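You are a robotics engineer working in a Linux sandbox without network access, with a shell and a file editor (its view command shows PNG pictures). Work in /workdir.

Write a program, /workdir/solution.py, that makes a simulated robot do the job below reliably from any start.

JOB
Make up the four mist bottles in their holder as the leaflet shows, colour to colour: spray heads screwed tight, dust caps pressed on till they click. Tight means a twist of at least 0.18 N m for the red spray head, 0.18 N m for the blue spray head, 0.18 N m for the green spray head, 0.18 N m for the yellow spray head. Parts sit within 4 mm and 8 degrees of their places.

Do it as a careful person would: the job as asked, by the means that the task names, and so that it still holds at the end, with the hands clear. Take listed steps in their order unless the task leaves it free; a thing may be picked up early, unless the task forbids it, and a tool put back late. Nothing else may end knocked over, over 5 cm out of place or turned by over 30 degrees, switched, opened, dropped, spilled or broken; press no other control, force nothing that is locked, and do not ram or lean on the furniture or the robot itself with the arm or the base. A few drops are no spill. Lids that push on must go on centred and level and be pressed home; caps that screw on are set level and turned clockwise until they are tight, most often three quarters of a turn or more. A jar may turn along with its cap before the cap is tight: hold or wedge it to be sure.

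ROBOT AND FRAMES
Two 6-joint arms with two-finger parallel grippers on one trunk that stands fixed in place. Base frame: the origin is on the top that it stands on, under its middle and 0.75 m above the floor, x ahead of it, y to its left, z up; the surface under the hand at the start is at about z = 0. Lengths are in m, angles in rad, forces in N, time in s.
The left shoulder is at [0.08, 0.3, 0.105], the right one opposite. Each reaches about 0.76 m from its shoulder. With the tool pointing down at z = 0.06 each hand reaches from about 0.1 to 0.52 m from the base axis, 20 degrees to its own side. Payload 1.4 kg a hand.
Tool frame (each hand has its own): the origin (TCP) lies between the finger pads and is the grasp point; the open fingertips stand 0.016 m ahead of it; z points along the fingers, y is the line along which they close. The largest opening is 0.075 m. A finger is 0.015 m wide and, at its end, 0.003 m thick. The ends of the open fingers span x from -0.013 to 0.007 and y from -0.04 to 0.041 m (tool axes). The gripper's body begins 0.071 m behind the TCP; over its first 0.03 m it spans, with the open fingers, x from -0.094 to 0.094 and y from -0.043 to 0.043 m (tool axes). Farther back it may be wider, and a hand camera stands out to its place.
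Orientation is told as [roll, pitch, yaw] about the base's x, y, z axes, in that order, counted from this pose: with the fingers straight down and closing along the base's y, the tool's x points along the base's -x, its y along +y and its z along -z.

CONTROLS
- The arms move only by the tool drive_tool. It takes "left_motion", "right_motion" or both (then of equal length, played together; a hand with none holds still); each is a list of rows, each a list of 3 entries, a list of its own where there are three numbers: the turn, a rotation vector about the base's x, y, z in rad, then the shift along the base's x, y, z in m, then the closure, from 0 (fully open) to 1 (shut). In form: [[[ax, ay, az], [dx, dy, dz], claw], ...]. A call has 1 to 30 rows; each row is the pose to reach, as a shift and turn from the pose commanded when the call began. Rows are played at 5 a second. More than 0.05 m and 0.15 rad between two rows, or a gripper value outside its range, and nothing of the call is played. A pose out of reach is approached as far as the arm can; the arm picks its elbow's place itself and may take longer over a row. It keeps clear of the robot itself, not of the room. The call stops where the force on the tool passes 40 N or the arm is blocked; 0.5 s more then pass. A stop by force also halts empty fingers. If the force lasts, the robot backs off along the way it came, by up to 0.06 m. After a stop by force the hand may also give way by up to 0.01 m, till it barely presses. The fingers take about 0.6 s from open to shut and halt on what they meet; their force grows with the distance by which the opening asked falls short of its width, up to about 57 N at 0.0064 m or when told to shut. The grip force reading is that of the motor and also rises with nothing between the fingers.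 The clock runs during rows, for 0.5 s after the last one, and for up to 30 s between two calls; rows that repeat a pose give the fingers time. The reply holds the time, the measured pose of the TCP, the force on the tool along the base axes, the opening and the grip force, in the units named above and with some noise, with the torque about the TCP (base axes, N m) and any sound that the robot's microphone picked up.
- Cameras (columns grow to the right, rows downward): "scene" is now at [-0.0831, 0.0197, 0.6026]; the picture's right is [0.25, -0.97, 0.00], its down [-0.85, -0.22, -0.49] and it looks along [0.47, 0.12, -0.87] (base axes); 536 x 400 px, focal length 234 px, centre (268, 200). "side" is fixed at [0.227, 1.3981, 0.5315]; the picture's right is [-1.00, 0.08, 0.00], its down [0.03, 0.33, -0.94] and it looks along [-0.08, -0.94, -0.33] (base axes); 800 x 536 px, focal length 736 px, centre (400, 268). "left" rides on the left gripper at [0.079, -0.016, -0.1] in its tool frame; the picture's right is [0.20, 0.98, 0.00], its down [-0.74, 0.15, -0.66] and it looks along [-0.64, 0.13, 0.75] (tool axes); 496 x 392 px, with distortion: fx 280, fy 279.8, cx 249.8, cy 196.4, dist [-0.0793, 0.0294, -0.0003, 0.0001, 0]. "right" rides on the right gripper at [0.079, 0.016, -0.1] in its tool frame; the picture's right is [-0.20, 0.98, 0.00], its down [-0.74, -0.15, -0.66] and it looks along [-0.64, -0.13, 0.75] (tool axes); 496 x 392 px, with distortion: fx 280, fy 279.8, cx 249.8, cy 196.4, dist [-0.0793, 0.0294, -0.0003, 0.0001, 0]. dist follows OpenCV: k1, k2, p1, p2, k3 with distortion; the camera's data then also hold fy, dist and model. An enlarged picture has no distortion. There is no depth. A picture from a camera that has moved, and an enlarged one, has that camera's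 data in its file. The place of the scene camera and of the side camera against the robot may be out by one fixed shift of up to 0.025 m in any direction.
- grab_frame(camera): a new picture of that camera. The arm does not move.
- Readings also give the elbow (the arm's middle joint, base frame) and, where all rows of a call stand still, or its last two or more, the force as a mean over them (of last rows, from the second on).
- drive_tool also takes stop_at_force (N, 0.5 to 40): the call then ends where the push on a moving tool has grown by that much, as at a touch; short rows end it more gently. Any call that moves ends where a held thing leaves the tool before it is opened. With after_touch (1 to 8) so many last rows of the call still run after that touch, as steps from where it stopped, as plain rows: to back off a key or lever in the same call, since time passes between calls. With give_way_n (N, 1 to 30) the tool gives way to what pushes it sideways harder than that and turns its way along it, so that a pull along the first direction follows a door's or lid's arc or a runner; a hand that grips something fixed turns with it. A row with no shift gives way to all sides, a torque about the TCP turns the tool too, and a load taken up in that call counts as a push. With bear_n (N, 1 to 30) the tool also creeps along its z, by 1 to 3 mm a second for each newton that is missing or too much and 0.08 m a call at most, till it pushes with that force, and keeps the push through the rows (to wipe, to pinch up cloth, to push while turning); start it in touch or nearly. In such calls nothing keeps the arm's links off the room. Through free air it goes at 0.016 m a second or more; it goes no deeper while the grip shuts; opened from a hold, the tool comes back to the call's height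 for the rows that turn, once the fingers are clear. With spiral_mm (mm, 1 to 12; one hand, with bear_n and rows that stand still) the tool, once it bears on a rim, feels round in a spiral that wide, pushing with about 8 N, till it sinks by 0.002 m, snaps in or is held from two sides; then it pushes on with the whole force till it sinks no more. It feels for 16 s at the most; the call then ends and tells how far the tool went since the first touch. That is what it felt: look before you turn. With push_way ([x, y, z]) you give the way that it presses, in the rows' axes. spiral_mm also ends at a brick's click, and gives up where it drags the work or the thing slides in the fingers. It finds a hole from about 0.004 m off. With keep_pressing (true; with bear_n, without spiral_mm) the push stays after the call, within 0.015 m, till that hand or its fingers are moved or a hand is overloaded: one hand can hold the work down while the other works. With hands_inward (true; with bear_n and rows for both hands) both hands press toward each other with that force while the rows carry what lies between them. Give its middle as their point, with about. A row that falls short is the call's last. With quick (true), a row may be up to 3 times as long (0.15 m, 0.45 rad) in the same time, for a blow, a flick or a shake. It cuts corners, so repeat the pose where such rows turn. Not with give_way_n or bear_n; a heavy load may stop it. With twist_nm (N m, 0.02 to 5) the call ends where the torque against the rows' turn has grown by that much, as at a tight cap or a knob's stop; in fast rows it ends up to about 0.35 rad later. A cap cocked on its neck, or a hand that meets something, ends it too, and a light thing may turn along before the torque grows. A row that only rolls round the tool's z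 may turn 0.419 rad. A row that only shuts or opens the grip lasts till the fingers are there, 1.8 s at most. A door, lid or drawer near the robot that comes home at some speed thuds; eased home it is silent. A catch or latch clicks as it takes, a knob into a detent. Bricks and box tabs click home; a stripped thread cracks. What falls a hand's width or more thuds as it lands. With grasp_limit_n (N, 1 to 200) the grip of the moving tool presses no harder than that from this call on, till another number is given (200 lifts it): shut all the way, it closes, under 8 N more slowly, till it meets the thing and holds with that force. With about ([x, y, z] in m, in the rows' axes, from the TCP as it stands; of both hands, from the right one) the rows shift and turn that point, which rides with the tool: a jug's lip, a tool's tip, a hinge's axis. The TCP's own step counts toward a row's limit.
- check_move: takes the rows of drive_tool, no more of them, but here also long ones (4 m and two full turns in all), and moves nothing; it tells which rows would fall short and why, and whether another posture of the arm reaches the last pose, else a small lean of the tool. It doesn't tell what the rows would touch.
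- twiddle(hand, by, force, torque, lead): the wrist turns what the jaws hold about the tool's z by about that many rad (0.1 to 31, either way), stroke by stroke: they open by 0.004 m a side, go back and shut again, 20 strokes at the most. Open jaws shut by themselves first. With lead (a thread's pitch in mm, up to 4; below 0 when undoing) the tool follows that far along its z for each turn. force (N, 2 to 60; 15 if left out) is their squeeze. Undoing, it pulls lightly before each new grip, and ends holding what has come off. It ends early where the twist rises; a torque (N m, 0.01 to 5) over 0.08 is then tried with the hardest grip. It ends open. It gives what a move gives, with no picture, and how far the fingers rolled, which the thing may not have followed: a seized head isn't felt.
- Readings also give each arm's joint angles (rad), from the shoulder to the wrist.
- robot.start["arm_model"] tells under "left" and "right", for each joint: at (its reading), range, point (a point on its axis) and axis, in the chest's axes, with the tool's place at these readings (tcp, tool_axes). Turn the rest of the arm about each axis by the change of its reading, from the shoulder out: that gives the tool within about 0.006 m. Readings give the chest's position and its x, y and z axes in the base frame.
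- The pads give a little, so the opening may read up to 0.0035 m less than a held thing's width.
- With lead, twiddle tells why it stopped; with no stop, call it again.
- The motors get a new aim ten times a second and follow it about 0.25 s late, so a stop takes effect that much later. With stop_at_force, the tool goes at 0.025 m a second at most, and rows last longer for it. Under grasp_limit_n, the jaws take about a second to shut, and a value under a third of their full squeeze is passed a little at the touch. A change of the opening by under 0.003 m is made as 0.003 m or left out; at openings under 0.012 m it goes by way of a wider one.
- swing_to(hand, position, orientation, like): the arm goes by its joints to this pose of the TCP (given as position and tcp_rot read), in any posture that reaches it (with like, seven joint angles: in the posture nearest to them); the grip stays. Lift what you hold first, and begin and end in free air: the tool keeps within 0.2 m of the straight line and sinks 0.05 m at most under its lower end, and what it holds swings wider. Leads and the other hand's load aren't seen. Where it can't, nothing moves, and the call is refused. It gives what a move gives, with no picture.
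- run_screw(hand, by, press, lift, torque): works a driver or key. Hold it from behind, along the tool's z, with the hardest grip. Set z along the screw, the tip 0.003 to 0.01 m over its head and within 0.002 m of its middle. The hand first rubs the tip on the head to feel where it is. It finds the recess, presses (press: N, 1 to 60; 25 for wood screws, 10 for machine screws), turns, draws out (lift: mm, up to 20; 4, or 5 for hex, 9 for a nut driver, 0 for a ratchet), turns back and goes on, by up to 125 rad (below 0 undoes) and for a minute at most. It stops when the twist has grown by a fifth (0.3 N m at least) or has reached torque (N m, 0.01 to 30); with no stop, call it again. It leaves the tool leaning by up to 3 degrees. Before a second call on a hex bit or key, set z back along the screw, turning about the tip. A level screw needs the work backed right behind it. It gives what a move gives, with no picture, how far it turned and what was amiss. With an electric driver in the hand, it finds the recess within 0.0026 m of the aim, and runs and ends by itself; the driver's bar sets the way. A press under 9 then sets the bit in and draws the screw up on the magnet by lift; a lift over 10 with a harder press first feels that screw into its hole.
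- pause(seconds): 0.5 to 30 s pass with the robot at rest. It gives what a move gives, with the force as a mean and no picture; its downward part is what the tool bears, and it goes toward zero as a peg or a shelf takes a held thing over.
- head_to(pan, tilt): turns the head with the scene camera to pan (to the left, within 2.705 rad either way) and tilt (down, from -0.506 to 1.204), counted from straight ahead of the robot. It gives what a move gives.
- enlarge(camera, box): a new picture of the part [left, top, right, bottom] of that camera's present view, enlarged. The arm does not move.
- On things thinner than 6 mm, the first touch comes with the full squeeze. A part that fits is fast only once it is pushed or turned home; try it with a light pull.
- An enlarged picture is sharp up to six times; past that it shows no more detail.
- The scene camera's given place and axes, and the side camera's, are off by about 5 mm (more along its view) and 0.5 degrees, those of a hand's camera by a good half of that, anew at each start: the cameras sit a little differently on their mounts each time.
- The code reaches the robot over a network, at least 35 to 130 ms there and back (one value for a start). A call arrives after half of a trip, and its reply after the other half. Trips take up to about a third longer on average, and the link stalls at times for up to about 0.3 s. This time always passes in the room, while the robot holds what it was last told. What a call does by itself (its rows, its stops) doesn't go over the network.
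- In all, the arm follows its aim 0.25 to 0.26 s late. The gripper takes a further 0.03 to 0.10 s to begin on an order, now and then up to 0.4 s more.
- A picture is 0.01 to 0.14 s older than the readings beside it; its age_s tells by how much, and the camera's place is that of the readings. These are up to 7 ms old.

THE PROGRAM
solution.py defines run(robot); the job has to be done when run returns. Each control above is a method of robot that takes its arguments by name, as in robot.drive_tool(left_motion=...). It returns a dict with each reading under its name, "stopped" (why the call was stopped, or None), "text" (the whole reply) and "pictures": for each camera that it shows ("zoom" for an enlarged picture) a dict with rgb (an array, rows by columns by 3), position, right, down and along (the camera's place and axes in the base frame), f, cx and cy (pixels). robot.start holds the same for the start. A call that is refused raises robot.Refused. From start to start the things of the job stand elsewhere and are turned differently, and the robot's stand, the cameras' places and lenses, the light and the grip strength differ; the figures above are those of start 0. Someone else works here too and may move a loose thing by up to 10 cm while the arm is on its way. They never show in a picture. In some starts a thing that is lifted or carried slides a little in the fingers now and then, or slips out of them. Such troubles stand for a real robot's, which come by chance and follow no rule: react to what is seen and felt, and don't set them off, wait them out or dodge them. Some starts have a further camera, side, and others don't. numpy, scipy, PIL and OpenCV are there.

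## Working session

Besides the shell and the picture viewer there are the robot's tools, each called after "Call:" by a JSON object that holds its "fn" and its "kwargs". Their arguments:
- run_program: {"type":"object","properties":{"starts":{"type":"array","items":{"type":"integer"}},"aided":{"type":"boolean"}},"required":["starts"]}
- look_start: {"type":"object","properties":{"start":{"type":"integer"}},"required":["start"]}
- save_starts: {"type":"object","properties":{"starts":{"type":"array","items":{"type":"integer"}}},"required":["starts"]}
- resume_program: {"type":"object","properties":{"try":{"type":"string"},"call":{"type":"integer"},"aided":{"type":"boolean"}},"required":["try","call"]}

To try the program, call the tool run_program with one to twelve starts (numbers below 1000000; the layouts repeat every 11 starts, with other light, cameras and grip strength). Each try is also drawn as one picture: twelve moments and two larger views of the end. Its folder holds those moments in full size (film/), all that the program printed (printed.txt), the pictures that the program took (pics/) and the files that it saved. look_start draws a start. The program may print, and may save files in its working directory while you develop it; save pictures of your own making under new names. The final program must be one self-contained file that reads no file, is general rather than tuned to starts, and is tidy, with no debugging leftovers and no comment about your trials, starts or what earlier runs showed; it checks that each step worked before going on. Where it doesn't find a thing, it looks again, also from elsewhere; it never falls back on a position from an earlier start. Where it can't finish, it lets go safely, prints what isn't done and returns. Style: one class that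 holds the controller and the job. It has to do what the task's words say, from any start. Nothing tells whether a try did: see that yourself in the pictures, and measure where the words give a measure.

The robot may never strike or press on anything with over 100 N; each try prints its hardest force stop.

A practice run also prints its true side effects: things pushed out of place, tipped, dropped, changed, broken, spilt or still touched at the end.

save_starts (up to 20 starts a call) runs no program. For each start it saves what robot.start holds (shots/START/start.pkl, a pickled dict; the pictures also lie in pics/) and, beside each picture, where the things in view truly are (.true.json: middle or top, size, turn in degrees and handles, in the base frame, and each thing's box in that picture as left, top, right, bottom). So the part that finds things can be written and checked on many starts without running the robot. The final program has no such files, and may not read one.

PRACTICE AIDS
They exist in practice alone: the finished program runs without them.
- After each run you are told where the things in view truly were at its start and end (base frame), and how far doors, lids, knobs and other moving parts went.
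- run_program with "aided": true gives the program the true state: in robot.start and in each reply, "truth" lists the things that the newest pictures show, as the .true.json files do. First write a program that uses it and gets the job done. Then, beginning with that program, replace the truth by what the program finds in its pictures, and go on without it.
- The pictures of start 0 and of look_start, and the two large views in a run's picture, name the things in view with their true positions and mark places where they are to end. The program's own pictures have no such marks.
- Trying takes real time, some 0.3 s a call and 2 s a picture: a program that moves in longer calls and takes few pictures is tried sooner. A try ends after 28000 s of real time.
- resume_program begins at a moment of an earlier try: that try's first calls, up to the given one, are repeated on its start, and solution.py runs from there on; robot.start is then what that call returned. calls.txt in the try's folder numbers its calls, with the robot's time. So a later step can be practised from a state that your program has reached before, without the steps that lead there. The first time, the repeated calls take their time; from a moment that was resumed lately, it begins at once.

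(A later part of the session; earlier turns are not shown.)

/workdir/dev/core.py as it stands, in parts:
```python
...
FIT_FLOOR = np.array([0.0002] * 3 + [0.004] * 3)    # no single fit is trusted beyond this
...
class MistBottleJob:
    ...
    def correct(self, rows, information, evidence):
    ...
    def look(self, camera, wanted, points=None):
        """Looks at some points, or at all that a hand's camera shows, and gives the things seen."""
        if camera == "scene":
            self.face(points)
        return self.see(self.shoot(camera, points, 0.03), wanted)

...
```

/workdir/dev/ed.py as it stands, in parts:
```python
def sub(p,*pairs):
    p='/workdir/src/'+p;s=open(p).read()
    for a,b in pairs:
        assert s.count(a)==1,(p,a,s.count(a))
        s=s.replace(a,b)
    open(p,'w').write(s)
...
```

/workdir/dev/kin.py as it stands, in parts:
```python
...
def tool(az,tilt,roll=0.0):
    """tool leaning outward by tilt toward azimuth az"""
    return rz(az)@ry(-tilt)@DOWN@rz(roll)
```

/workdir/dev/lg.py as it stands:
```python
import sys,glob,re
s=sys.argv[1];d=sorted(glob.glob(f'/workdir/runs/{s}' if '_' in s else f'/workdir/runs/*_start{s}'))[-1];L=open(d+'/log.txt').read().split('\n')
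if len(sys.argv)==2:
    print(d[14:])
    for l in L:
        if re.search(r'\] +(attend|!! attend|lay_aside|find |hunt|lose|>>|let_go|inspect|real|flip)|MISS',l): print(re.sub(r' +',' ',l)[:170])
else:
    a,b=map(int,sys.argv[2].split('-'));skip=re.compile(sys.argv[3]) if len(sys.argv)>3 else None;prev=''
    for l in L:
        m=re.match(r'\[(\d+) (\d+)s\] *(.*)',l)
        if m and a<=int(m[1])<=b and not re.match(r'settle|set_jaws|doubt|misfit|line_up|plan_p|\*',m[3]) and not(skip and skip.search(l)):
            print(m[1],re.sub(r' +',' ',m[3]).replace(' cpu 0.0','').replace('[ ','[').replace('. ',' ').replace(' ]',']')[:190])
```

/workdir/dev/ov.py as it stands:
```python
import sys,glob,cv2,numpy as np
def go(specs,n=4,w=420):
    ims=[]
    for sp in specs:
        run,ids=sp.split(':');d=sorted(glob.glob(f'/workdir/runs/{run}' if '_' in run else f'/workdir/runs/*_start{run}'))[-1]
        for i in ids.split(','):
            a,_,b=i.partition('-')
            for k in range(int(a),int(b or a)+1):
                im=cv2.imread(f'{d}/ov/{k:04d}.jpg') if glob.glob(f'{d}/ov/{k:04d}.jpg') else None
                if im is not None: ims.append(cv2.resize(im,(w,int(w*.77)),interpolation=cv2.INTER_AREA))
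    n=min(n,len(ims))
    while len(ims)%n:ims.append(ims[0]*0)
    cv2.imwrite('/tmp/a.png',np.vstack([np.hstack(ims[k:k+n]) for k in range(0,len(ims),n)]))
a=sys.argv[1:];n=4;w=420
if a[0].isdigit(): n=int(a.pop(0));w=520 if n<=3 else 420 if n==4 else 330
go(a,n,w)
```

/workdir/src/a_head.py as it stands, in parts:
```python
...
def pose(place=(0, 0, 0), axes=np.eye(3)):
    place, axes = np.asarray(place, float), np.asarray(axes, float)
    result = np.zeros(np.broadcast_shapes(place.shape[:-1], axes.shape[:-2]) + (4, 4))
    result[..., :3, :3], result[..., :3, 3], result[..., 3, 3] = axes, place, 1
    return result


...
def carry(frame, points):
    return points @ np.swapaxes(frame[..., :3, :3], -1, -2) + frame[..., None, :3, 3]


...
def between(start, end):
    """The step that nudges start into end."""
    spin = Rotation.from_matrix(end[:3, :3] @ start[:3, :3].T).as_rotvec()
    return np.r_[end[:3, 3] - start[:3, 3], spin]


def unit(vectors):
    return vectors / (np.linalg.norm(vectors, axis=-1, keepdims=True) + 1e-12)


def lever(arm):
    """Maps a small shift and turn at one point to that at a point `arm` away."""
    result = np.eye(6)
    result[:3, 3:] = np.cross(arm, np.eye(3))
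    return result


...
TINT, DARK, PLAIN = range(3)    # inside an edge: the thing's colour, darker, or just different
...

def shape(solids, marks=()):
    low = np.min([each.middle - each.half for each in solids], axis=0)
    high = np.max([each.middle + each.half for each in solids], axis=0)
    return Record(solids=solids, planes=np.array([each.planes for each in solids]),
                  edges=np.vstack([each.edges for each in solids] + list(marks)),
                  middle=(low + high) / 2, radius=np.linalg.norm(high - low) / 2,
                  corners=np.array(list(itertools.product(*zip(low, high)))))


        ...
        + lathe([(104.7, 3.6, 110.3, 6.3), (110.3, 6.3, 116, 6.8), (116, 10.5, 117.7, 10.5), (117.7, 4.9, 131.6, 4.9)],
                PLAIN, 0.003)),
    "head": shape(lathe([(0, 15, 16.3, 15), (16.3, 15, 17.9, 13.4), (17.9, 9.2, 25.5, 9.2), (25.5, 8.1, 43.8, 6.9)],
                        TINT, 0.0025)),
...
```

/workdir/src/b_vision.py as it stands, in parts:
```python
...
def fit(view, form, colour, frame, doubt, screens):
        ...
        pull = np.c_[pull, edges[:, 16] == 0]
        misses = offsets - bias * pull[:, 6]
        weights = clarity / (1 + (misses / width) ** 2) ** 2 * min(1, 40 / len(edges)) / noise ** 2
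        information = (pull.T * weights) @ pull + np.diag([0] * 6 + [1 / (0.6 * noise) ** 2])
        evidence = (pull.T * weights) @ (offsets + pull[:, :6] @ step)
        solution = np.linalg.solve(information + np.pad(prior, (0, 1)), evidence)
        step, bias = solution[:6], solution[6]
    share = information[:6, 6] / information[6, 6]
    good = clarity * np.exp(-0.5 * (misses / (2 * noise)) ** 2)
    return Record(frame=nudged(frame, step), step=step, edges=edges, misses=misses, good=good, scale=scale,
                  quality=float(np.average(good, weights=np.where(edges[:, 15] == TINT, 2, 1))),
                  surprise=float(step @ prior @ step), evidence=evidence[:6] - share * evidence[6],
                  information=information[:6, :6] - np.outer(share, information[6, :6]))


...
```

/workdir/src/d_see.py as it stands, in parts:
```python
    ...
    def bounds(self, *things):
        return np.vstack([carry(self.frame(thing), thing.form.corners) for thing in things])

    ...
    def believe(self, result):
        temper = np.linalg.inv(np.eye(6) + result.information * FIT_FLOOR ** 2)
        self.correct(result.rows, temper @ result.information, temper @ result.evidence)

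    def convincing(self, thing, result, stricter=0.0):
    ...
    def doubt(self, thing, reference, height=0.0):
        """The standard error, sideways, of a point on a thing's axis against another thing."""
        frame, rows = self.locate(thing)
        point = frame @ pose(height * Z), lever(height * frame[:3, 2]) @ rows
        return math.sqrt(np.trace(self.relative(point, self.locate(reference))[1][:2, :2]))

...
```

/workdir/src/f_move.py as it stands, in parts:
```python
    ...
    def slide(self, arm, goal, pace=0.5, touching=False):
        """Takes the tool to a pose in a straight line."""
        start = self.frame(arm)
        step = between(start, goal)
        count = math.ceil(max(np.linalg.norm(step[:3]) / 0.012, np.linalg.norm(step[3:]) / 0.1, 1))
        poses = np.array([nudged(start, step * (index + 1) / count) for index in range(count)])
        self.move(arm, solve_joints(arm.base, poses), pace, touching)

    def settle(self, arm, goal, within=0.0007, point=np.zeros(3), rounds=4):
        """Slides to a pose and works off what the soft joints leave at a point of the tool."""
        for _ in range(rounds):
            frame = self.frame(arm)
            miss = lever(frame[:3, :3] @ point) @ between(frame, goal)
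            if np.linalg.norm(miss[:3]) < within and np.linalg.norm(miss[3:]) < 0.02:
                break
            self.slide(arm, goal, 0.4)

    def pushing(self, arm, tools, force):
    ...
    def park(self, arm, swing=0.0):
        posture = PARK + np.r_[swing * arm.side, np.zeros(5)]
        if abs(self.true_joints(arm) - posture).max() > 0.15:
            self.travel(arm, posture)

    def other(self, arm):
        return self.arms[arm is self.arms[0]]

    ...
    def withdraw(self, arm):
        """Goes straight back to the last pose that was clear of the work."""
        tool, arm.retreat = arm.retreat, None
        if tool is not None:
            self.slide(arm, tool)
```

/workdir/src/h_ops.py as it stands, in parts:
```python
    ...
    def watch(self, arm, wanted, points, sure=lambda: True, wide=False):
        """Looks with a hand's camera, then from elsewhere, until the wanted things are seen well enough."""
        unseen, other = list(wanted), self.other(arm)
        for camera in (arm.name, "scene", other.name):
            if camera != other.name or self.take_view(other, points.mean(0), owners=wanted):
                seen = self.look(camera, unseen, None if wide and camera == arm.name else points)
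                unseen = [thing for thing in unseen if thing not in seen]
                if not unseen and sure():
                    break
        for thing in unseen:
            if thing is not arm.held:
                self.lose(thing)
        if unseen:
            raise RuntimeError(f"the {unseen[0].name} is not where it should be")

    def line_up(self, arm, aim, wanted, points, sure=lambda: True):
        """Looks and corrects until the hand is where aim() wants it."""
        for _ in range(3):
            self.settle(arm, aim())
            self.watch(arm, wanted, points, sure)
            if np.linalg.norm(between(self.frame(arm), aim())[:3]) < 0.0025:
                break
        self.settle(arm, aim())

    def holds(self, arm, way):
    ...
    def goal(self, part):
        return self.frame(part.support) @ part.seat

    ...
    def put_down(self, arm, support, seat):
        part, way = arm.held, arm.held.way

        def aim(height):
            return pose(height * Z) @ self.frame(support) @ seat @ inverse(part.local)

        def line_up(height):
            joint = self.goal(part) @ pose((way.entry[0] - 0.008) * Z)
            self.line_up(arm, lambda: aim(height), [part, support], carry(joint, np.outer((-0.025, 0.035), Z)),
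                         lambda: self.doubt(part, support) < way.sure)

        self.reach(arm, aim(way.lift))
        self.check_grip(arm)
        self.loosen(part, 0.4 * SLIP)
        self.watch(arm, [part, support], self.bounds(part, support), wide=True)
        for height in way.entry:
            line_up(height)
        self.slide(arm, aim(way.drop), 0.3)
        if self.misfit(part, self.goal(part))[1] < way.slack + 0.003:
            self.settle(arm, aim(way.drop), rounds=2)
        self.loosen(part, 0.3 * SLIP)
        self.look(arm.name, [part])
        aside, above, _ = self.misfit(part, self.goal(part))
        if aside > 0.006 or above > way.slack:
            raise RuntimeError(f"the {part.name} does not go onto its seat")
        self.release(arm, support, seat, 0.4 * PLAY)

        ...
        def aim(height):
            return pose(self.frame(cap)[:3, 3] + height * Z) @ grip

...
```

```bash
cd /workdir/runs/027_start66; sed -n 292,318p calls.txt | cut -c1-330; ls; cd /workdir/dev; export PYTHONPATH=$PYTHONPATH:/workdir/dev:/workdir; python lg.py 027_start67 400-456 'take_view|route' | cut -c1-190
```

```text
292 418.3 s drive_tool
293 419.3 s drive_tool
294 420.4 s drive_tool
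295 421.4 s drive_tool
296 423.6 s drive_tool
297 424.8 s drive_tool
298 426.0 s drive_tool
299 427.1 s drive_tool
300 427.2 s enlarge
301 428.4 s drive_tool
302 429.6 s drive_tool
303 430.9 s drive_tool
304 432.1 s drive_tool
305 432.2 s enlarge
306 433.4 s drive_tool
307 434.5 s drive_tool
308 435.5 s drive_tool
309 436.5 s drive_tool
310 436.6 s enlarge
311 437.8 s drive_tool
312 438.8 s drive_tool
313 439.9 s drive_tool
314 440.9 s drive_tool
315 442.2 s drive_tool
316 442.3 s enlarge
317 443.6 s pause
318 445.8 s drive_tool
calls.txt
caps.pkl
ck
film
film.png
log.txt
ov
pics
printed.txt
solution.py
400 left [0.2 -0.1 0.3] [-0.2 -0.2 0.2] F [0.0, -0.1, 0.1]
401 see#401 right f262 0.3s yhe:0.78/1 ho:0.82/2 rbo:0.83/3 bbo:0.89/1 gbo:0.91/1 ybo:0.80/0 ra:0.96/1 tu:0.82/0 tu:0.86/0 | tu E[-2.3 -2.6 0.7] 1d 
401 -> 0.0007876 0.001528 0.006519
401 release right blue mist bottle [0 0 19.] [0.0, 0.0, 0.0, 0.02, 0.02, 0.0]
402 gap 0.0298 0.1
404 see#404 right f534 0.2s bbo:0.74/4 gbo:0.88/9 ybo:0.84/0 tu:0.88/2 | tu E[-3.7 -2.1 1.9] 1d 
404 -> 0.0004629 0.0004785 0.01498
404 attend dip tube
404 -> 0.3295 -0.01228 0.01257
404 pick_up dip tube
404 -> right ? [5.5 8.7 129.8] cpu 0.1
404 gap 0.0298 0.1
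407 see#407 right f262 0.1s ra:0.99/0 tu:0.76/2 tu:0.85/15 | tu E[-2.2 -4.2 1.2] 0d 
411 left [-0.1 -0.4 -2] [0 0.3 -0.2] F [1.1, -0.8, -0.5]
412 see#412 right f585 0.1s ra:1.00/1 tu:0.84/6 tu:0.81/7 | tu E[-2.2 -4.1 1.2] 0d 
416 left [0.3 -0 1.3] [-0.2 0.3 0.3] F [-0.2, 0.7, 1.1]
420 left [0.6 0.9 -0.5] [0.2 -0.1 0.3] F [1.0, -0.2, -0.2]
421 gap 0.0092 10.1
423 see#423 right f381 0.1s tu:0.83/5 | tu E[3.1 -7.6 0.7] 6d 
423 deliver dip tube
423 -> [0 0 0.] 0.7582
423 put_down right green mist bottle [0 0 19.]
426 see#426 right f262 0.1s tu:0.84/0 | tu E[2.3 2.7 0.4] 5d gbo E[-1.1 -1.9 0.1] 0d MISS
427 see#427 scene f779 0.3s ghe:0.96/0 ~yhe:0.63/1 gca:0.96/1 ~ho:0.66/1 rbo:0.98/1 bbo:0.87/1 gbo:0.94/0 ybo:0.81/1 ra:0.99/1 ~tu:0.39/2 tu:0.85/1 tu:0.85/3 | gbo E[-1.4 -1.9 0.2] 0d 
431 left [-0.1 -0.1 1.2] [0.1 -0.2 -0.1] F [0.7, -0.4, -0.1]
432 see#432 right f483 0.1s tu:0.86/0 | tu E[3.7 2.3 0.5] 7d gbo E[-1.4 -1.9 0.2] 0d MISS
433 see#433 scene f1640 0.2s ho:0.88/2 bbo:0.79/0 gbo:0.88/1 ybo:0.80/1 ~tu:0.29/0 tu:0.89/2 | gbo E[-1.5 -1.9 0.3] 0d 
433 -> 0.00262
435 see#435 left f1113 0.1s gbo:0.91/4 ybo:0.92/1 ~tu:0.49/2 | 
435 -> 0.002618
439 left [0 0.6 -1] [0 0.2 -0] F [-1.4, 0.3, -1.5]
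442 left [-0.1 -0.6 -0.3] [0 0.2 -0.1] F [-0.9, 0.0, 1.0]
443 see#443 right f414 0.2s gbo:0.36/3 ybo:0.92/0 tu:0.66/0 gbo+:0.87/8 | tu E[7.2 8.6 -2.3] 14d gbo E[-0.8 -1.9 -0.1] 15d 
443 -> 0.001804
447 left [-0.3 0.3 -0.7] [0.1 0.2 -0.2] F [-0.5, 0.0, -0.6]
448 see#448 right f394 0.2s gbo:0.35/9 ybo:0.84/1 tu:0.67/1 gbo+:0.84/9 | tu E[7 9.3 -4] 26d gbo E[-1.3 -0.4 0.5] 29d 
448 -> 0.00171
450 left [0.1 -0.4 0] [-0.1 -0.5 0] F [-1.2, -0.7, -0.1]
451 see#451 right f378 0.2s gbo:0.82/11 ybo:0.81/2 tu:0.63/1 | tu E[8.2 11.7 -7.3] 42d gbo E[-0.7 -1.8 0.5] 31d 
451 -> 0.001518
452 left [0.1 0.2 0] [-0.1 0.1 -0.2] F [-1.7, -0.3, 0.3]
453 -> 0.006594 0.01039 0.03341
455 left [-3.1 -2 -6.1] [-0.5 1.5 -0.5] F [0.5, 0.3, 3.2]
456 see#456 right f262 0.1s gbo:0.61/19 ybo:0.89/14 tu:0.64/1 | tu E[12.9 21.9 -14.3] 53d 
456 -> 0.006979 0.009643 0.03412
456 !! put_down RuntimeError('the dip tube does not go onto its seat')
456 !! deliver RuntimeError('the dip tube does not go onto its seat')
456 !! attend RuntimeError('the dip tube does not go onto its seat')
456 recover
```

```bash
cd /workdir/dev; export PYTHONPATH=$PYTHONPATH:/workdir/dev:/workdir; python ov.py 4 027_start67:421-451; cp /tmp/a.png /tmp/b.png; python ov.py 3 027_start66:292-317
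```

```text
(no output)
```

View /tmp/b.png

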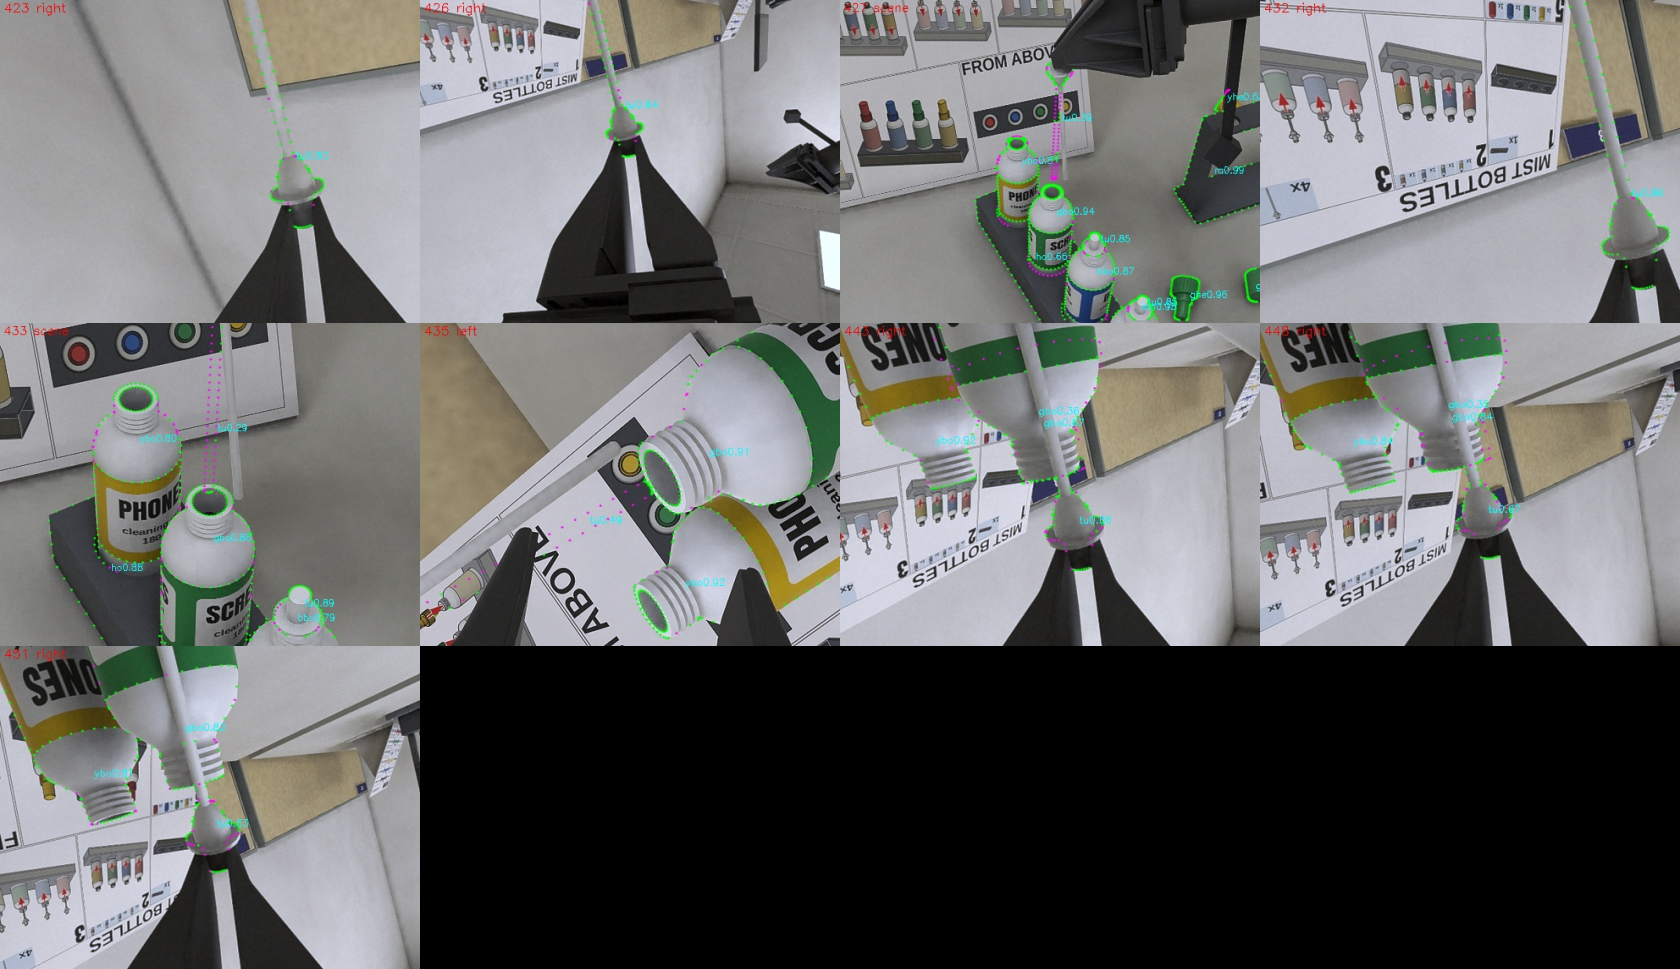

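View /tmp/a.png

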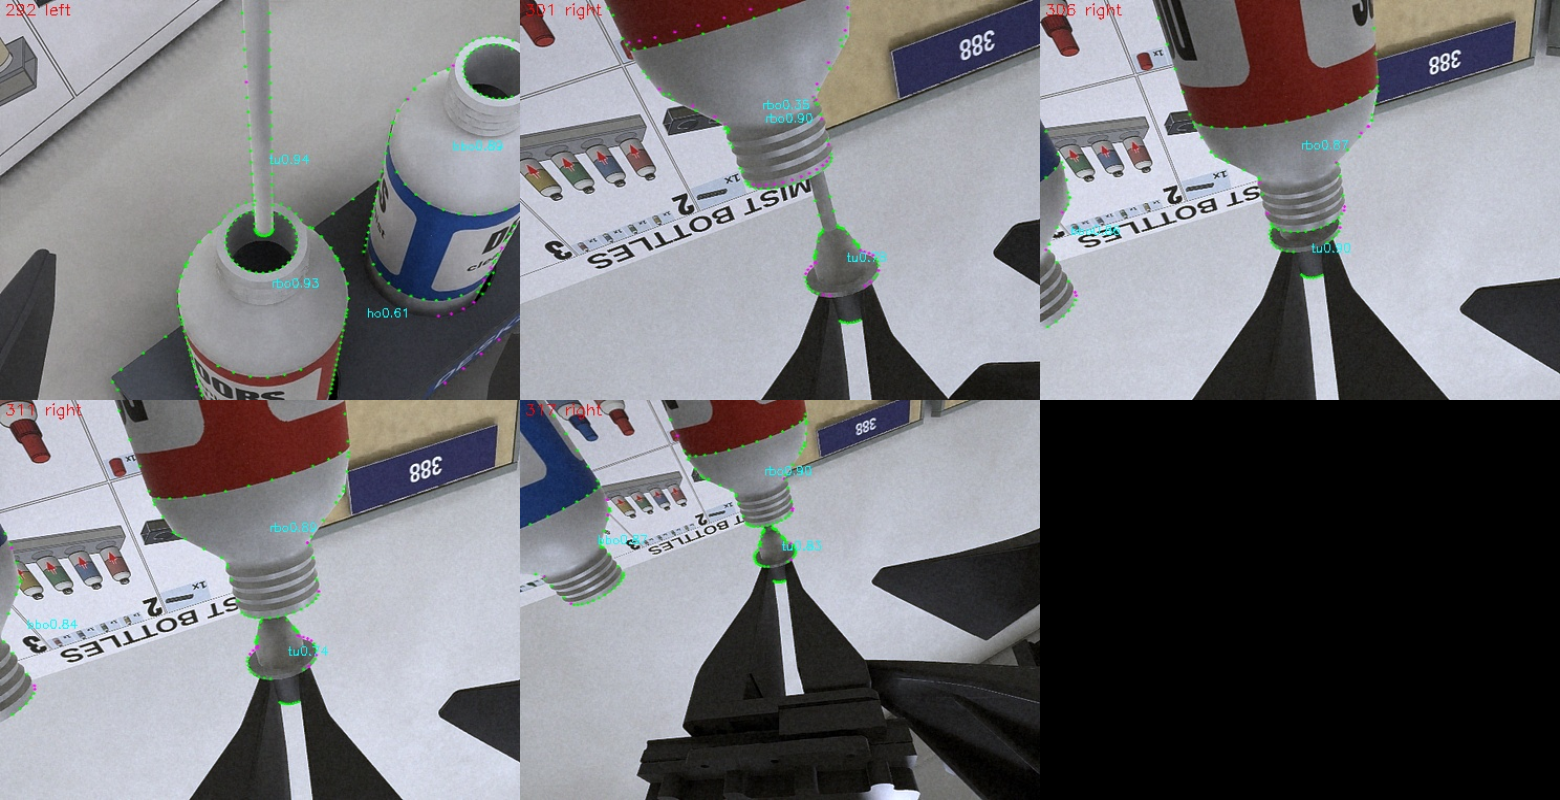

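```bash
cd /workdir/dev; export PYTHONPATH=$PYTHONPATH:/workdir/dev:/workdir; cat ed.py; python - <<'E'
from ed import *
sub('b_vision.py',
("""    good = clarity * np.exp(-0.5 * (misses / (2 * noise)) ** 2)
""","""    good = clarity * np.exp(-0.5 * (misses / (2 * noise)) ** 2)
    information, evidence = information[:6, :6] - np.outer(share, information[6, :6]), evidence[:6] - share * evidence[6]
    nod = lever(-0.12 * frame[:3, 2])[:, 3:] @ unit(np.cross(frame[:3, 2], frame[:3, 3] - view.pose[:3, 3]))
    temper = np.linalg.inv(np.eye(6) + information @ (np.diag(FIT_FLOOR ** 2) + np.outer(nod, nod) * form.slender))
"""),
("""evidence=evidence[:6] - share * evidence[6],
                  information=information[:6, :6] - np.outer(share, information[6, :6]))""",
"""evidence=temper @ evidence, information=temper @ information)"""))
sub('a_head.py',("def shape(solids, marks=()):\n","def shape(solids, marks=(), slender=False):\n    \"\"\"Of a slender shape, one view does not tell how far it leans toward the camera.\"\"\"\n"),
("    return Record(solids=solids, planes=","    return Record(solids=solids, slender=slender, planes="),
("                PLAIN, 0.003)),\n    \"head\"","                PLAIN, 0.003), slender=True),\n    \"head\""))
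sub('d_see.py',("""        temper = np.linalg.inv(np.eye(6) + result.information * FIT_FLOOR ** 2)
        self.correct(result.rows, temper @ result.information, temper @ result.evidence)
""","""        self.correct(result.rows, result.information, result.evidence)
"""))
sub('f_move.py',("""    def settle(self, arm, goal, within=0.0007, point=np.zeros(3), rounds=4):
        \"\"\"Slides to a pose and works off what the soft joints leave at a point of the tool.\"\"\"
        for _ in range(rounds):
            frame = self.frame(arm)
            miss = lever(frame[:3, :3] @ point) @ between(frame, goal)
            if np.linalg.norm(miss[:3]) < within and np.linalg.norm(miss[3:]) < 0.02:
                break
            self.slide(arm, goal, 0.4)
""","""    def settle(self, arm, goal, within=0.0007, rounds=4):
        \"\"\"Slides to a pose and works off what the soft joints leave, but does not force its way.\"\"\"
        for round_ in range(rounds):
            apart, askew = np.linalg.norm(between(self.frame(arm), goal).reshape(2, 3), axis=1)
            if apart < within and askew < 0.013 + 10 * within:
                break
            if round_ > 1 and apart > 0.005:
                raise RuntimeError(f"the {arm.name} hand is blocked")
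            self.slide(arm, goal, 0.4)
"""),("""            self.slide(arm, tool)
""","""            self.settle(arm, tool, 0.005, rounds=2)
"""))
sub('h_ops.py',("""                seen = self.look(camera, unseen, None if wide and camera == arm.name else points)
""","""                sought = [thing for thing in wanted if thing in unseen or thing is arm.held]
                seen = self.look(camera, sought, None if wide and camera == arm.name else points)
"""),
("""            if np.linalg.norm(between(self.frame(arm), aim())[:3]) < 0.0025:
                break
        self.settle(arm, aim())
""","""            if np.linalg.norm(between(self.frame(arm), aim())[:3]) < 0.0025 and sure():
                break
        self.park(self.other(arm))
        self.settle(arm, aim())
"""),
("""            joint = self.goal(part) @ pose((way.entry[0] - 0.008) * Z)
            self.line_up(arm, lambda: aim(height), [part, support], carry(joint, np.outer((-0.025, 0.035), Z)),
                         lambda: self.doubt(part, support) < way.sure)
""","""            rim = way.entry[0] - 0.008
            self.line_up(arm, lambda: aim(height), [part, support], carry(self.goal(part), np.outer((rim - 0.025, rim + 0.035), Z)),
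                         lambda: self.doubt(part, support, rim - height) < way.sure)
"""),
("""        self.watch(arm, [part, support], self.bounds(part, support), wide=True)
        for height in way.entry:
""","""        self.watch(arm, [part, support], self.bounds(part, support), wide=True)
        for height in way.entry:
"""),
("""        for thing in unseen:
            if thing is not arm.held:
""","""        if wide:
            self.park(other)
        for thing in unseen:
            if thing is not arm.held:
"""))
E
grep -n "settle(" ../src/*.py | cut -c1-150; python build.py dev
```

```text
def sub(p,*pairs):
    p='/workdir/src/'+p;s=open(p).read()
    for a,b in pairs:
        assert s.count(a)==1,(p,a,s.count(a))
        s=s.replace(a,b)
    open(p,'w').write(s)
def cut(p,a,b,new):
    p='/workdir/src/'+p;s=open(p).read();i=s.index(a);j=s.index(b,i+1) if b else len(s)
    open(p,'w').write(s[:i]+new+s[j:])
../src/f_move.py:53:    def settle(self, arm, goal, within=0.0007, rounds=4):
../src/f_move.py:93:            self.settle(arm, tool, 0.005, rounds=2)
../src/h_ops.py:59:            self.settle(arm, aim())
../src/h_ops.py:64:        self.settle(arm, aim())
../src/h_ops.py:102:        self.settle(arm, self.frame(part) @ grip)
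../src/h_ops.py:146:            self.settle(arm, pose(height * Z) @ rest @ spin @ inverse(thing.local), rounds=3)
../src/h_ops.py:168:            self.settle(arm, aim(way.drop), rounds=2)
../src/h_ops.py:243:            self.settle(arm, aim(0.0015))
2125 lines
```

Call:
{"fn": "run_program", "kwargs": {"starts": [66,67,68,69], "aided": true}}

```text
start 66: the program ran to its end; ended at 362 s after 236 calls; force stops 0; side effects: none; picture: runs/029_start66/film.png
truly, at the start (base frame, m): bottle holder middle [0.321, 0.141, 0.02], turned -90.0 degrees; red mist bottle middle [0.12, 0.133, 0.068], turned -8.0 degrees; dip tube middle [0.404, -0.169, 0.077], turned -65.0 degrees; blue mist bottle middle [0.16, 0.603, 0.068], turned 49.0 degrees; dip tube middle [0.425, -0.212, 0.077], turned -65.0 degrees; green mist bottle middle [0.121, 0.4, 0.068], turned -137.0 degrees; dip tube middle [0.445, -0.256, 0.077], turned -65.0 degrees; yellow mist bottle middle [0.209, 0.262, 0.068], turned 36.0 degrees; dip tube middle [0.465, -0.299, 0.077], turned -65.0 degrees; red spray head middle [0.423, -0.023, 0.013], turned 131.0 degrees; red dust cap middle [0.244, -0.393, 0.012], turned 89.0 degrees; blue spray head middle [0.143, -0.389, 0.013], turned -119.0 degrees; blue dust cap middle [0.319, -0.331, 0.012], turned -140.0 degrees; green spray head middle [0.194, 0.025, 0.013], turned -9.0 degrees; green dust cap middle [0.26, -0.063, 0.012], turned 169.0 degrees; yellow spray head middle [0.161, -0.124, 0.013], turned 70.0 degrees
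truly, at the end (base frame, m): bottle holder middle [0.321, 0.141, 0.02], turned -90.0 degrees; red mist bottle middle [0.321, 0.255, 0.073], turned -20.0 degrees; dip tube middle [0.404, -0.169, 0.077], turned -65.0 degrees; blue mist bottle middle [0.321, 0.178, 0.073], turned -71.0 degrees; dip tube middle [0.425, -0.212, 0.077], turned -65.0 degrees; green mist bottle middle [0.121, 0.4, 0.068], turned -137.0 degrees; dip tube middle [0.445, -0.256, 0.077], turned -65.0 degrees; yellow mist bottle middle [0.322, 0.026, 0.073], turned 13.0 degrees; dip tube middle [0.465, -0.299, 0.077], turned -65.0 degrees; red spray head middle [0.423, -0.023, 0.013], turned 131.0 degrees; red dust cap middle [0.244, -0.393, 0.012], turned 89.0 degrees; blue spray head middle [0.143, -0.389, 0.013], turned -119.0 degrees; blue dust cap middle [0.319, -0.331, 0.012], turned -140.0 degrees; green spray head middle [0.194, 0.025, 0.013], turned -9.0 degrees; green dust cap middle [0.26, -0.063, 0.012], turned 169.0 degrees; yellow spray head middle [0.161, -0.124, 0.013], turned 70.0 degrees
OSError('enough')
                                          ^^^^^^^^^^^^^^^^^^^^^^^
OSError: enough

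start 67: the program ran to its end; ended at 791 s after 642 calls; force stops 0; side effects: none; picture: runs/029_start67/film.png
truly, at the start (base frame, m): bottle holder middle [0.282, -0.167, 0.02], turned 10.0 degrees; red mist bottle middle [0.159, -0.062, 0.068], turned -15.0 degrees; dip tube middle [0.369, -0.389, 0.077], turned -87.0 degrees; blue mist bottle middle [0.251, 0.257, 0.068], turned 1.0 degrees; dip tube middle [0.372, -0.437, 0.077], turned -87.0 degrees; green mist bottle middle [0.378, 0.07, 0.068], turned 14.0 degrees; dip tube middle [0.375, -0.485, 0.077], turned -87.0 degrees; yellow mist bottle middle [0.247, 0.167, 0.068], turned 8.0 degrees; dip tube middle [0.378, -0.533, 0.077], turned -87.0 degrees; red spray head middle [0.281, -0.479, 0.013], turned 87.0 degrees; red dust cap middle [0.281, -0.546, 0.012], turned 173.0 degrees; blue spray head middle [0.077, -0.587, 0.013], turned -102.0 degrees; blue dust cap middle [0.272, -0.65, 0.012], turned -162.0 degrees; green spray head middle [0.236, -0.294, 0.013], turned -119.0 degrees; green dust cap middle [0.229, -0.383, 0.012], turned -112.0 degrees; yellow spray head middle [0.498, -0.497, 0.013], turned -48.0 degrees
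truly, at the end (base frame, m): bottle holder middle [0.282, -0.167, 0.02], turned 10.0 degrees; red mist bottle middle [0.167, -0.185, 0.073], turned -10.0 degrees; dip tube middle [0.245, -0.174, 0.09], turned -60.0 degrees; blue mist bottle middle [0.244, -0.174, 0.073], turned -22.0 degrees; dip tube middle [0.167, -0.184, 0.09], turned -153.0 degrees; green mist bottle middle [0.32, -0.159, 0.073], turned -48.0 degrees; dip tube middle [0.321, -0.159, 0.09], turned 7.0 degrees; yellow mist bottle middle [0.395, -0.148, 0.073], turned -77.0 degrees; dip tube middle [0.394, -0.148, 0.09], turned -31.0 degrees; red spray head middle [0.167, -0.185, 0.156], turned 8.0 degrees; red dust cap middle [0.281, -0.546, 0.012], turned 173.0 degrees; blue spray head middle [0.077, -0.587, 0.013], turned -102.0 degrees; blue dust cap middle [0.272, -0.65, 0.012], turned -162.0 degrees; green spray head middle [0.236, -0.294, 0.013], turned -119.0 degrees; green dust cap middle [0.229, -0.383, 0.012], turned -112.0 degrees; yellow spray head middle [0.498, -0.497, 0.013], turned -48.0 degrees
OSError('enough')
                                          ^^^^^^^^^^^^^^^^^^^^^^^
OSError: enough

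start 68: the program ran to its end; ended at 1700 s after 1196 calls; force stops 1, the hardest at 40 N; side effects: mist head green is still touched; picture: runs/029_start68/film.png
truly, at the start (base frame, m): bottle holder middle [0.285, -0.228, 0.02], turned -85.0 degrees; red mist bottle middle [0.125, -0.094, 0.068], turned 108.0 degrees; dip tube middle [0.351, -0.504, 0.077], turned -93.0 degrees; blue mist bottle middle [0.246, 0.053, 0.068], turned -77.0 degrees; dip tube middle [0.348, -0.552, 0.077], turned -93.0 degrees; green mist bottle middle [0.082, 0.093, 0.068], turned -55.0 degrees; dip tube middle [0.346, -0.6, 0.077], turned -93.0 degrees; yellow mist bottle middle [0.129, 0.022, 0.023], turned 2.0 degrees; dip tube middle [0.343, -0.648, 0.077], turned -93.0 degrees; red spray head middle [0.428, -0.611, 0.013], turned -129.0 degrees; red dust cap middle [0.202, -0.399, 0.012], turned -11.0 degrees; blue spray head middle [0.195, -0.633, 0.013], turned 9.0 degrees; blue dust cap middle [0.142, -0.189, 0.012], turned 95.0 degrees; green spray head middle [0.359, -0.738, 0.013], turned 146.0 degrees; green dust cap middle [0.208, -0.536, 0.012], turned -168.0 degrees; yellow spray head middle [0.1, -0.441, 0.013], turned -132.0 degrees
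truly, at the end (base frame, m): bottle holder middle [0.287, -0.226, 0.02], turned -86.0 degrees; red mist bottle middle [0.278, -0.111, 0.073], turned 10.0 degrees; dip tube middle [0.278, -0.111, 0.09], turned -169.0 degrees; blue mist bottle middle [0.286, -0.187, 0.073], turned 132.0 degrees; dip tube middle [0.296, -0.341, 0.09], turned -88.0 degrees; green mist bottle middle [0.29, -0.264, 0.073], turned -92.0 degrees; dip tube middle [0.287, -0.187, 0.09], turned 157.0 degrees; yellow mist bottle middle [0.296, -0.34, 0.073], turned 130.0 degrees; dip tube middle [0.292, -0.264, 0.09], turned -77.0 degrees; red spray head middle [0.278, -0.111, 0.147], turned -115.0 degrees; red dust cap middle [0.202, -0.399, 0.012], turned -11.0 degrees; blue spray head middle [0.286, -0.187, 0.147], turned -168.0 degrees; blue dust cap middle [0.142, -0.189, 0.012], turned 95.0 degrees; green spray head middle [0.29, -0.261, 0.218], turned 131.0 degrees; green dust cap middle [0.208, -0.536, 0.012], turned -168.0 degrees; yellow spray head middle [0.1, -0.441, 0.013], turned -132.0 degrees
OSError('enough')
                                          ^^^^^^^^^^^^^^^^^^^^^^^
OSError: enough

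start 69: the program ran to its end; ended at 865 s after 667 calls; force stops 0; side effects: mist head red is still touched; picture: runs/029_start69/film.png
truly, at the start (base frame, m): bottle holder middle [0.282, 0.17, 0.02], turned -90.0 degrees; red mist bottle middle [0.213, 0.406, 0.068], turned 157.0 degrees; dip tube middle [0.369, -0.08, 0.077], turned -84.0 degrees; blue mist bottle middle [0.367, 0.243, 0.068], turned -170.0 degrees; dip tube middle [0.375, -0.128, 0.077], turned -84.0 degrees; green mist bottle middle [0.312, 0.494, 0.068], turned -66.0 degrees; dip tube middle [0.38, -0.176, 0.077], turned -84.0 degrees; yellow mist bottle middle [0.264, 0.591, 0.068], turned -174.0 degrees; dip tube middle [0.386, -0.224, 0.077], turned -84.0 degrees; red spray head middle [0.136, 0.17, 0.013], turned -20.0 degrees; red dust cap middle [0.392, 0.156, 0.012], turned 84.0 degrees; blue spray head middle [0.456, -0.118, 0.013], turned -30.0 degrees; blue dust cap middle [0.204, 0.125, 0.012], turned 174.0 degrees; green spray head middle [0.159, -0.325, 0.013], turned 138.0 degrees; green dust cap middle [0.371, 0.084, 0.012], turned -169.0 degrees; yellow spray head middle [0.055, -0.085, 0.013], turned -10.0 degrees
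truly, at the end (base frame, m): bottle holder middle [0.282, 0.17, 0.019], turned -90.0 degrees; red mist bottle middle [0.284, 0.284, 0.072], turned 122.0 degrees; dip tube middle [0.282, 0.132, 0.089], turned -59.0 degrees; blue mist bottle middle [0.282, 0.207, 0.072], turned 155.0 degrees; dip tube middle [0.281, 0.207, 0.09], turned -24.0 degrees; green mist bottle middle [0.282, 0.132, 0.072], turned -160.0 degrees; dip tube middle [0.283, 0.056, 0.089], turned -27.0 degrees; yellow mist bottle middle [0.282, 0.055, 0.072], turned -115.0 degrees; dip tube middle [0.284, 0.283, 0.089], turned -24.0 degrees; red spray head middle [0.285, 0.284, 0.162], turned 37.0 degrees; red dust cap middle [0.392, 0.156, 0.012], turned 84.0 degrees; blue spray head middle [0.456, -0.118, 0.013], turned -30.0 degrees; blue dust cap middle [0.163, 0.119, 0.012], turned -153.0 degrees; green spray head middle [0.159, -0.325, 0.013], turned 138.0 degrees; green dust cap middle [0.371, 0.084, 0.012], turned -169.0 degrees; yellow spray head middle [0.055, -0.085, 0.013], turned -10.0 degrees
OSError('enough')
                                          ^^^^^^^^^^^^^^^^^^^^^^^
OSError: enough
```

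```bash
cd /workdir/dev; export PYTHONPATH=$PYTHONPATH:/workdir/dev:/workdir; for s in 66 67 68 69; do python lg.py $s | grep -v MISS | cut -c1-150; done
```

```text
029_start66
[10 15s] flip bottle holder
[64 132s] hunt [red mist bottle,blue mist bottle,green mist bottle,yellow mist bottle,red spray head,blue spray head,green spray head,yellow spray hea
[64 132s] attend red mist bottle
[98 172s] attend blue mist bottle
[134 224s] attend green mist bottle
[144 247s] >> left hand out of reach, approached as far as the arm can: row 2 (row 2: the arm would meet the robot's body; short by 0.006 m and 0.0 ra
[145 248s] >> left hand out of reach, approached as far as the arm can: row 1 (row 1: the arm would meet the robot's body; short by 0.008 m and 0.0 ra
[145 248s] !! attend RuntimeError('the left hand is blocked')
[147 250s] attend yellow mist bottle
[188 303s] attend green mist bottle
[196 320s] >> left hand out of reach, approached as far as the arm can: row 2 (row 2: the arm would meet the robot's body; short by 0.006 m and 0.0 ra
[197 321s] >> left hand out of reach, approached as far as the arm can: row 1 (row 1: the arm would meet the robot's body; short by 0.008 m and 0.0 ra
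[197 321s] !! attend RuntimeError('the left hand is blocked')
[199 323s] attend green mist bottle
[207 331s] >> left hand out of reach, approached as far as the arm can: row 2 (row 2: the arm would meet the robot's body; short by 0.005 m and 0.0 ra
[208 332s] >> left hand out of reach, approached as far as the arm can: row 1 (row 1: the arm would meet the robot's body; short by 0.008 m and 0.0 ra
[208 332s] !! attend RuntimeError('the left hand is blocked')
[210 334s] attend green mist bottle
[220 344s] >> left hand out of reach, approached as far as the arm can: row 2 (row 2: the arm would meet the robot's body; short by 0.004 m and 0.0 ra
[221 345s] >> left hand out of reach, approached as far as the arm can: row 1 (row 1: the arm would meet the robot's body; short by 0.008 m and 0.0 ra
[221 345s] !! attend RuntimeError('the left hand is blocked')
[223 347s] attend green mist bottle
[236 362s] >> left hand out of reach, approached as far as the arm can: row 2 (row 2: the arm would meet the robot's body; short by 0.006 m and 0.0 ra
[237 362s] >> left hand out of reach, approached as far as the arm can: row 1 (row 1: the arm would meet the robot's body; short by 0.009 m and 0.0 ra
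[237 362s] !! attend RuntimeError('the left hand is blocked')
[237 362s] real 353.313640832901 cpu 70.562499957
029_start67
[20 21s] flip green dust cap
[49 101s] hunt [red mist bottle,blue mist bottle,green mist bottle,yellow mist bottle,red spray head,blue spray head,green spray head,yellow spray hea
[91 148s] attend red mist bottle
[124 187s] attend blue mist bottle
[156 227s] attend green mist bottle
[188 268s] attend yellow mist bottle
[219 304s] attend dip tube
[243 334s] lay_aside right [46. 74.2 2. ]
[307 414s] attend dip tube
[344 459s] attend dip tube
[361 480s] !! attend RuntimeError('the jaws missed the dip tube')
[364 484s] attend dip tube
[409 529s] attend dip tube
[452 579s] attend red spray head
[469 600s] lay_aside right [244. 74.2 18.9]
[528 671s] !! attend RuntimeError('the red spray head does not go onto its seat')
[531 676s] attend red spray head
[552 693s] !! attend RuntimeError('the red spray head does not go onto its seat')
[555 697s] attend red spray head
[555 697s] lay_aside left [297. 136.7 18.9]
[604 749s] !! attend RuntimeError('the red spray head does not go onto its seat')
[607 754s] attend red spray head
[643 791s] !! attend RuntimeError('the left hand is blocked')
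[643 791s] real 792.1500227451324 cpu 88.689507739
029_start68
[10 16s] flip bottle holder
[17 23s] flip red dust cap
[60 128s] hunt [red mist bottle,blue mist bottle,green mist bottle,yellow mist bottle,red spray head,blue spray head,green spray head,yellow spray hea
[60 128s] attend red mist bottle
[94 170s] attend blue mist bottle
[130 220s] attend green mist bottle
[161 265s] attend yellow mist bottle
[197 320s] attend dip tube
[224 360s] flip yellow dust cap
[239 382s] attend dip tube
[298 457s] attend dip tube
[317 480s] !! attend RuntimeError('the jaws missed the dip tube')
[320 484s] attend dip tube
[362 531s] attend dip tube
[407 590s] attend red spray head
[432 619s] lay_aside right [137. 16.7 18.9]
[606 901s] >> stopped in row 4 (right hand): the torque grew by the amount asked; the commanded pose is now the measured one
[615 911s] >> stopped in row 3 (right hand): the torque grew by the amount asked; the commanded pose is now the measured one
[627 925s] >> stopped in row 4 (right hand): the torque grew by the amount asked; the commanded pose is now the measured one
[638 937s] >> stopped in row 3 (right hand): the torque grew by the amount asked; the commanded pose is now the measured one
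[648 948s] >> stopped in row 3 (right hand): the torque grew by the amount asked; the commanded pose is now the measured one
[658 960s] >> stopped in row 3 (right hand): the torque grew by the amount asked; the commanded pose is now the measured one
[669 972s] >> stopped in row 4 (right hand): the torque grew by the amount asked; the commanded pose is now the measured one
[677 981s] >> stopped in row 3 (right hand): the torque grew by the amount asked; the commanded pose is now the measured one
[689 994s] >> stopped in row 3 (right hand): the torque grew by the amount asked; the commanded pose is now the measured one
[698 1004s] >> stopped in row 3 (right hand): the torque grew by the amount asked; the commanded pose is now the measured one
[706 1013s] >> stopped in row 4 (right hand): the torque grew by the amount asked; the commanded pose is now the measured one
[717 1026s] >> stopped in row 4 (right hand): the torque grew by the amount asked; the commanded pose is now the measured one
[729 1038s] >> stopped in row 3 (right hand): the torque grew by the amount asked; the commanded pose is now the measured one
[736 1046s] >> stopped in row 3 (right hand): the torque grew by the amount asked; the commanded pose is now the measured one
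[743 1054s] >> stopped in row 3 (right hand): the torque grew by the amount asked; the commanded pose is now the measured one
[745 1056s] !! attend RuntimeError('the red spray head does not get tight')
[747 1059s] attend blue spray head
[761 1080s] lay_aside right [ 117. -600. 18.9]
[935 1371s] >> stopped in row 8 (right hand): the torque grew by the amount asked; the commanded pose is now the measured one
[944 1381s] >> stopped in row 3 (right hand): the torque grew by the amount asked; the commanded pose is now the measured one
[956 1396s] >> stopped in row 5 (right hand): the torque grew by the amount asked; the commanded pose is now the measured one
[964 1405s] >> stopped in row 4 (right hand): the torque grew by the amount asked; the commanded pose is now the measured one
[972 1414s] >> stopped in row 3 (right hand): the torque grew by the amount asked; the commanded pose is now the measured one
[986 1430s] >> stopped in row 3 (right hand): the torque grew by the amount asked; the commanded pose is now the measured one
[994 1439s] >> stopped in row 3 (right hand): the torque grew by the amount asked; the commanded pose is now the measured one
[1004 1452s] >> stopped in row 6 (right hand): the torque grew by the amount asked; the commanded pose is now the measured one
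[1017 1467s] >> stopped in row 6 (right hand): the torque grew by the amount asked; the commanded pose is now the measured one
[1030 1482s] >> stopped in row 3 (right hand): the torque grew by the amount asked; the commanded pose is now the measured one
[1037 1490s] >> stopped in row 6 (right hand): the force on the tool passed its limit at 40 N (the readings are from after the stop); the commanded po
[1049 1503s] >> stopped in row 3 (right hand): the torque grew by the amount asked; the commanded pose is now the measured one
[1060 1515s] >> stopped in row 3 (right hand): the torque grew by the amount asked; the commanded pose is now the measured one
[1067 1523s] >> stopped in row 3 (right hand): the torque grew by the amount asked; the commanded pose is now the measured one
[1079 1536s] >> stopped in row 3 (right hand): the torque grew by the amount asked; the commanded pose is now the measured one
[1081 1538s] !! attend RuntimeError('the blue spray head does not get tight')
[1083 1541s] attend green spray head
[1104 1570s] lay_aside right [123. 0. 18.9]
[1144 1638s] lose green mist bottle
[1144 1638s] !! attend RuntimeError('the green mist bottle is not where it should be')
[1146 1642s] attend green spray head
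[1146 1642s] find green mist bottle
[1148 1646s] see#1148 scene f826 0.5s rhe:0.94/2 bhe:0.92/2 rca:0.98/0 bca:0.97/0 yca:0.95/1 ~ho:0.56/5 rbo:0.91/3 bbo:0.86/6 ybo:0.94/1 tu:0.58/1 ~ho
[1192 1691s] hunt [green mist bottle] [0.29, -0.26, 0.01]
[1197 1700s] lose green mist bottle
[1197 1700s] !! attend RuntimeError('the green mist bottle is not where it should be')
[1197 1700s] real 2002.2583124637604 cpu 126.415555875
029_start69
[10 14s] flip bottle holder
[44 78s] flip green dust cap
[47 87s] flip green dust cap
[54 104s] flip yellow dust cap
[63 124s] hunt [red mist bottle,blue mist bottle,green mist bottle,yellow mist bottle,red spray head,blue spray head,green spray head,yellow spray hea
[63 124s] attend red mist bottle
[93 159s] attend blue mist bottle
[128 199s] attend green mist bottle
[164 243s] attend yellow mist bottle
[183 275s] >> stopped in row 10 (left hand): the held thing left the tool; the commanded pose is now the measured one
[183 275s] !! attend RuntimeError('stopped in row 10 (left hand): the held thing left the tool; the commanded pose is now the measured one')
[184 276s] lose yellow mist bottle
[185 277s] attend yellow mist bottle
[185 277s] find yellow mist bottle
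[190 283s] hunt [yellow mist bottle] [0.28, 0.05, 0.0]
[209 310s] lay_aside left [327.7 495.4 23. ]
[241 372s] see#241 left f262 0.4s ~bhe:0.99/0 rca:0.94/1 ~ho:0.61/0 bbo:0.86/1 gbo:0.83/1 ybo:0.79/1 ra:0.92/0 tu:0.83/1 ~ho+:0.52/1 | ybo E[0.9 1.4 0
[244 374s] see#244 scene f916 0.4s rhe:0.90/0 ~bca:0.00/0 ~ho:0.65/1 rbo:0.98/1 bbo:0.97/0 gbo:0.95/1 ~ho+:0.67/0 ~ho++:0.17/1 | ybo E[1. 1.3 0.6] 1d 
[244 374s] lose bottle holder
[244 374s] !! attend RuntimeError('the bottle holder is not where it should be')
[246 376s] attend yellow mist bottle
[246 376s] find bottle holder
[250 382s] hunt [bottle holder] [0.28, 0.17, 0.0]
[250 382s] lay_aside left [260. 520. 0.]
[298 441s] attend dip tube
[360 508s] attend dip tube
[383 535s] lose blue mist bottle
[383 535s] !! attend RuntimeError('the blue mist bottle is not where it should be')
[385 538s] attend dip tube
[385 538s] find blue mist bottle
[387 542s] see#387 scene f977 0.3s rhe:0.90/0 rca:0.97/0 ~bca:0.00/0 gca:0.97/0 ~ho:0.58/0 rbo:0.92/0 gbo:0.94/0 ybo:0.93/1 tu:0.78/1 ~ho+:0.60/1 ~ho+
[427 577s] hunt [blue mist bottle] [0.28, 0.21, 0.01]
[432 586s] lose blue mist bottle
[432 586s] !! attend RuntimeError('the blue mist bottle is not where it should be')
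[433 587s] attend dip tube
[433 587s] find blue mist bottle
[435 592s] see#435 scene f929 0.3s rhe:0.91/1 rca:0.95/0 ~bca:0.00/0 gca:0.92/1 ~ho:0.60/0 rbo:0.91/0 gbo:0.95/0 ybo:0.93/0 tu:0.81/1 ~ho+:0.61/1 ~ho+
[474 626s] hunt [blue mist bottle] [0.28, 0.21, 0.01]
[474 626s] lay_aside right [ 376.6 -375.7 2. ]
[541 703s] attend blue mist bottle
[541 703s] attend dip tube
[592 774s] attend dip tube
[634 819s] attend red spray head
[668 864s] !! attend RuntimeError('the red spray head does not go onto its seat')
[668 864s] real 913.2092730998993 cpu 127.611750801
```

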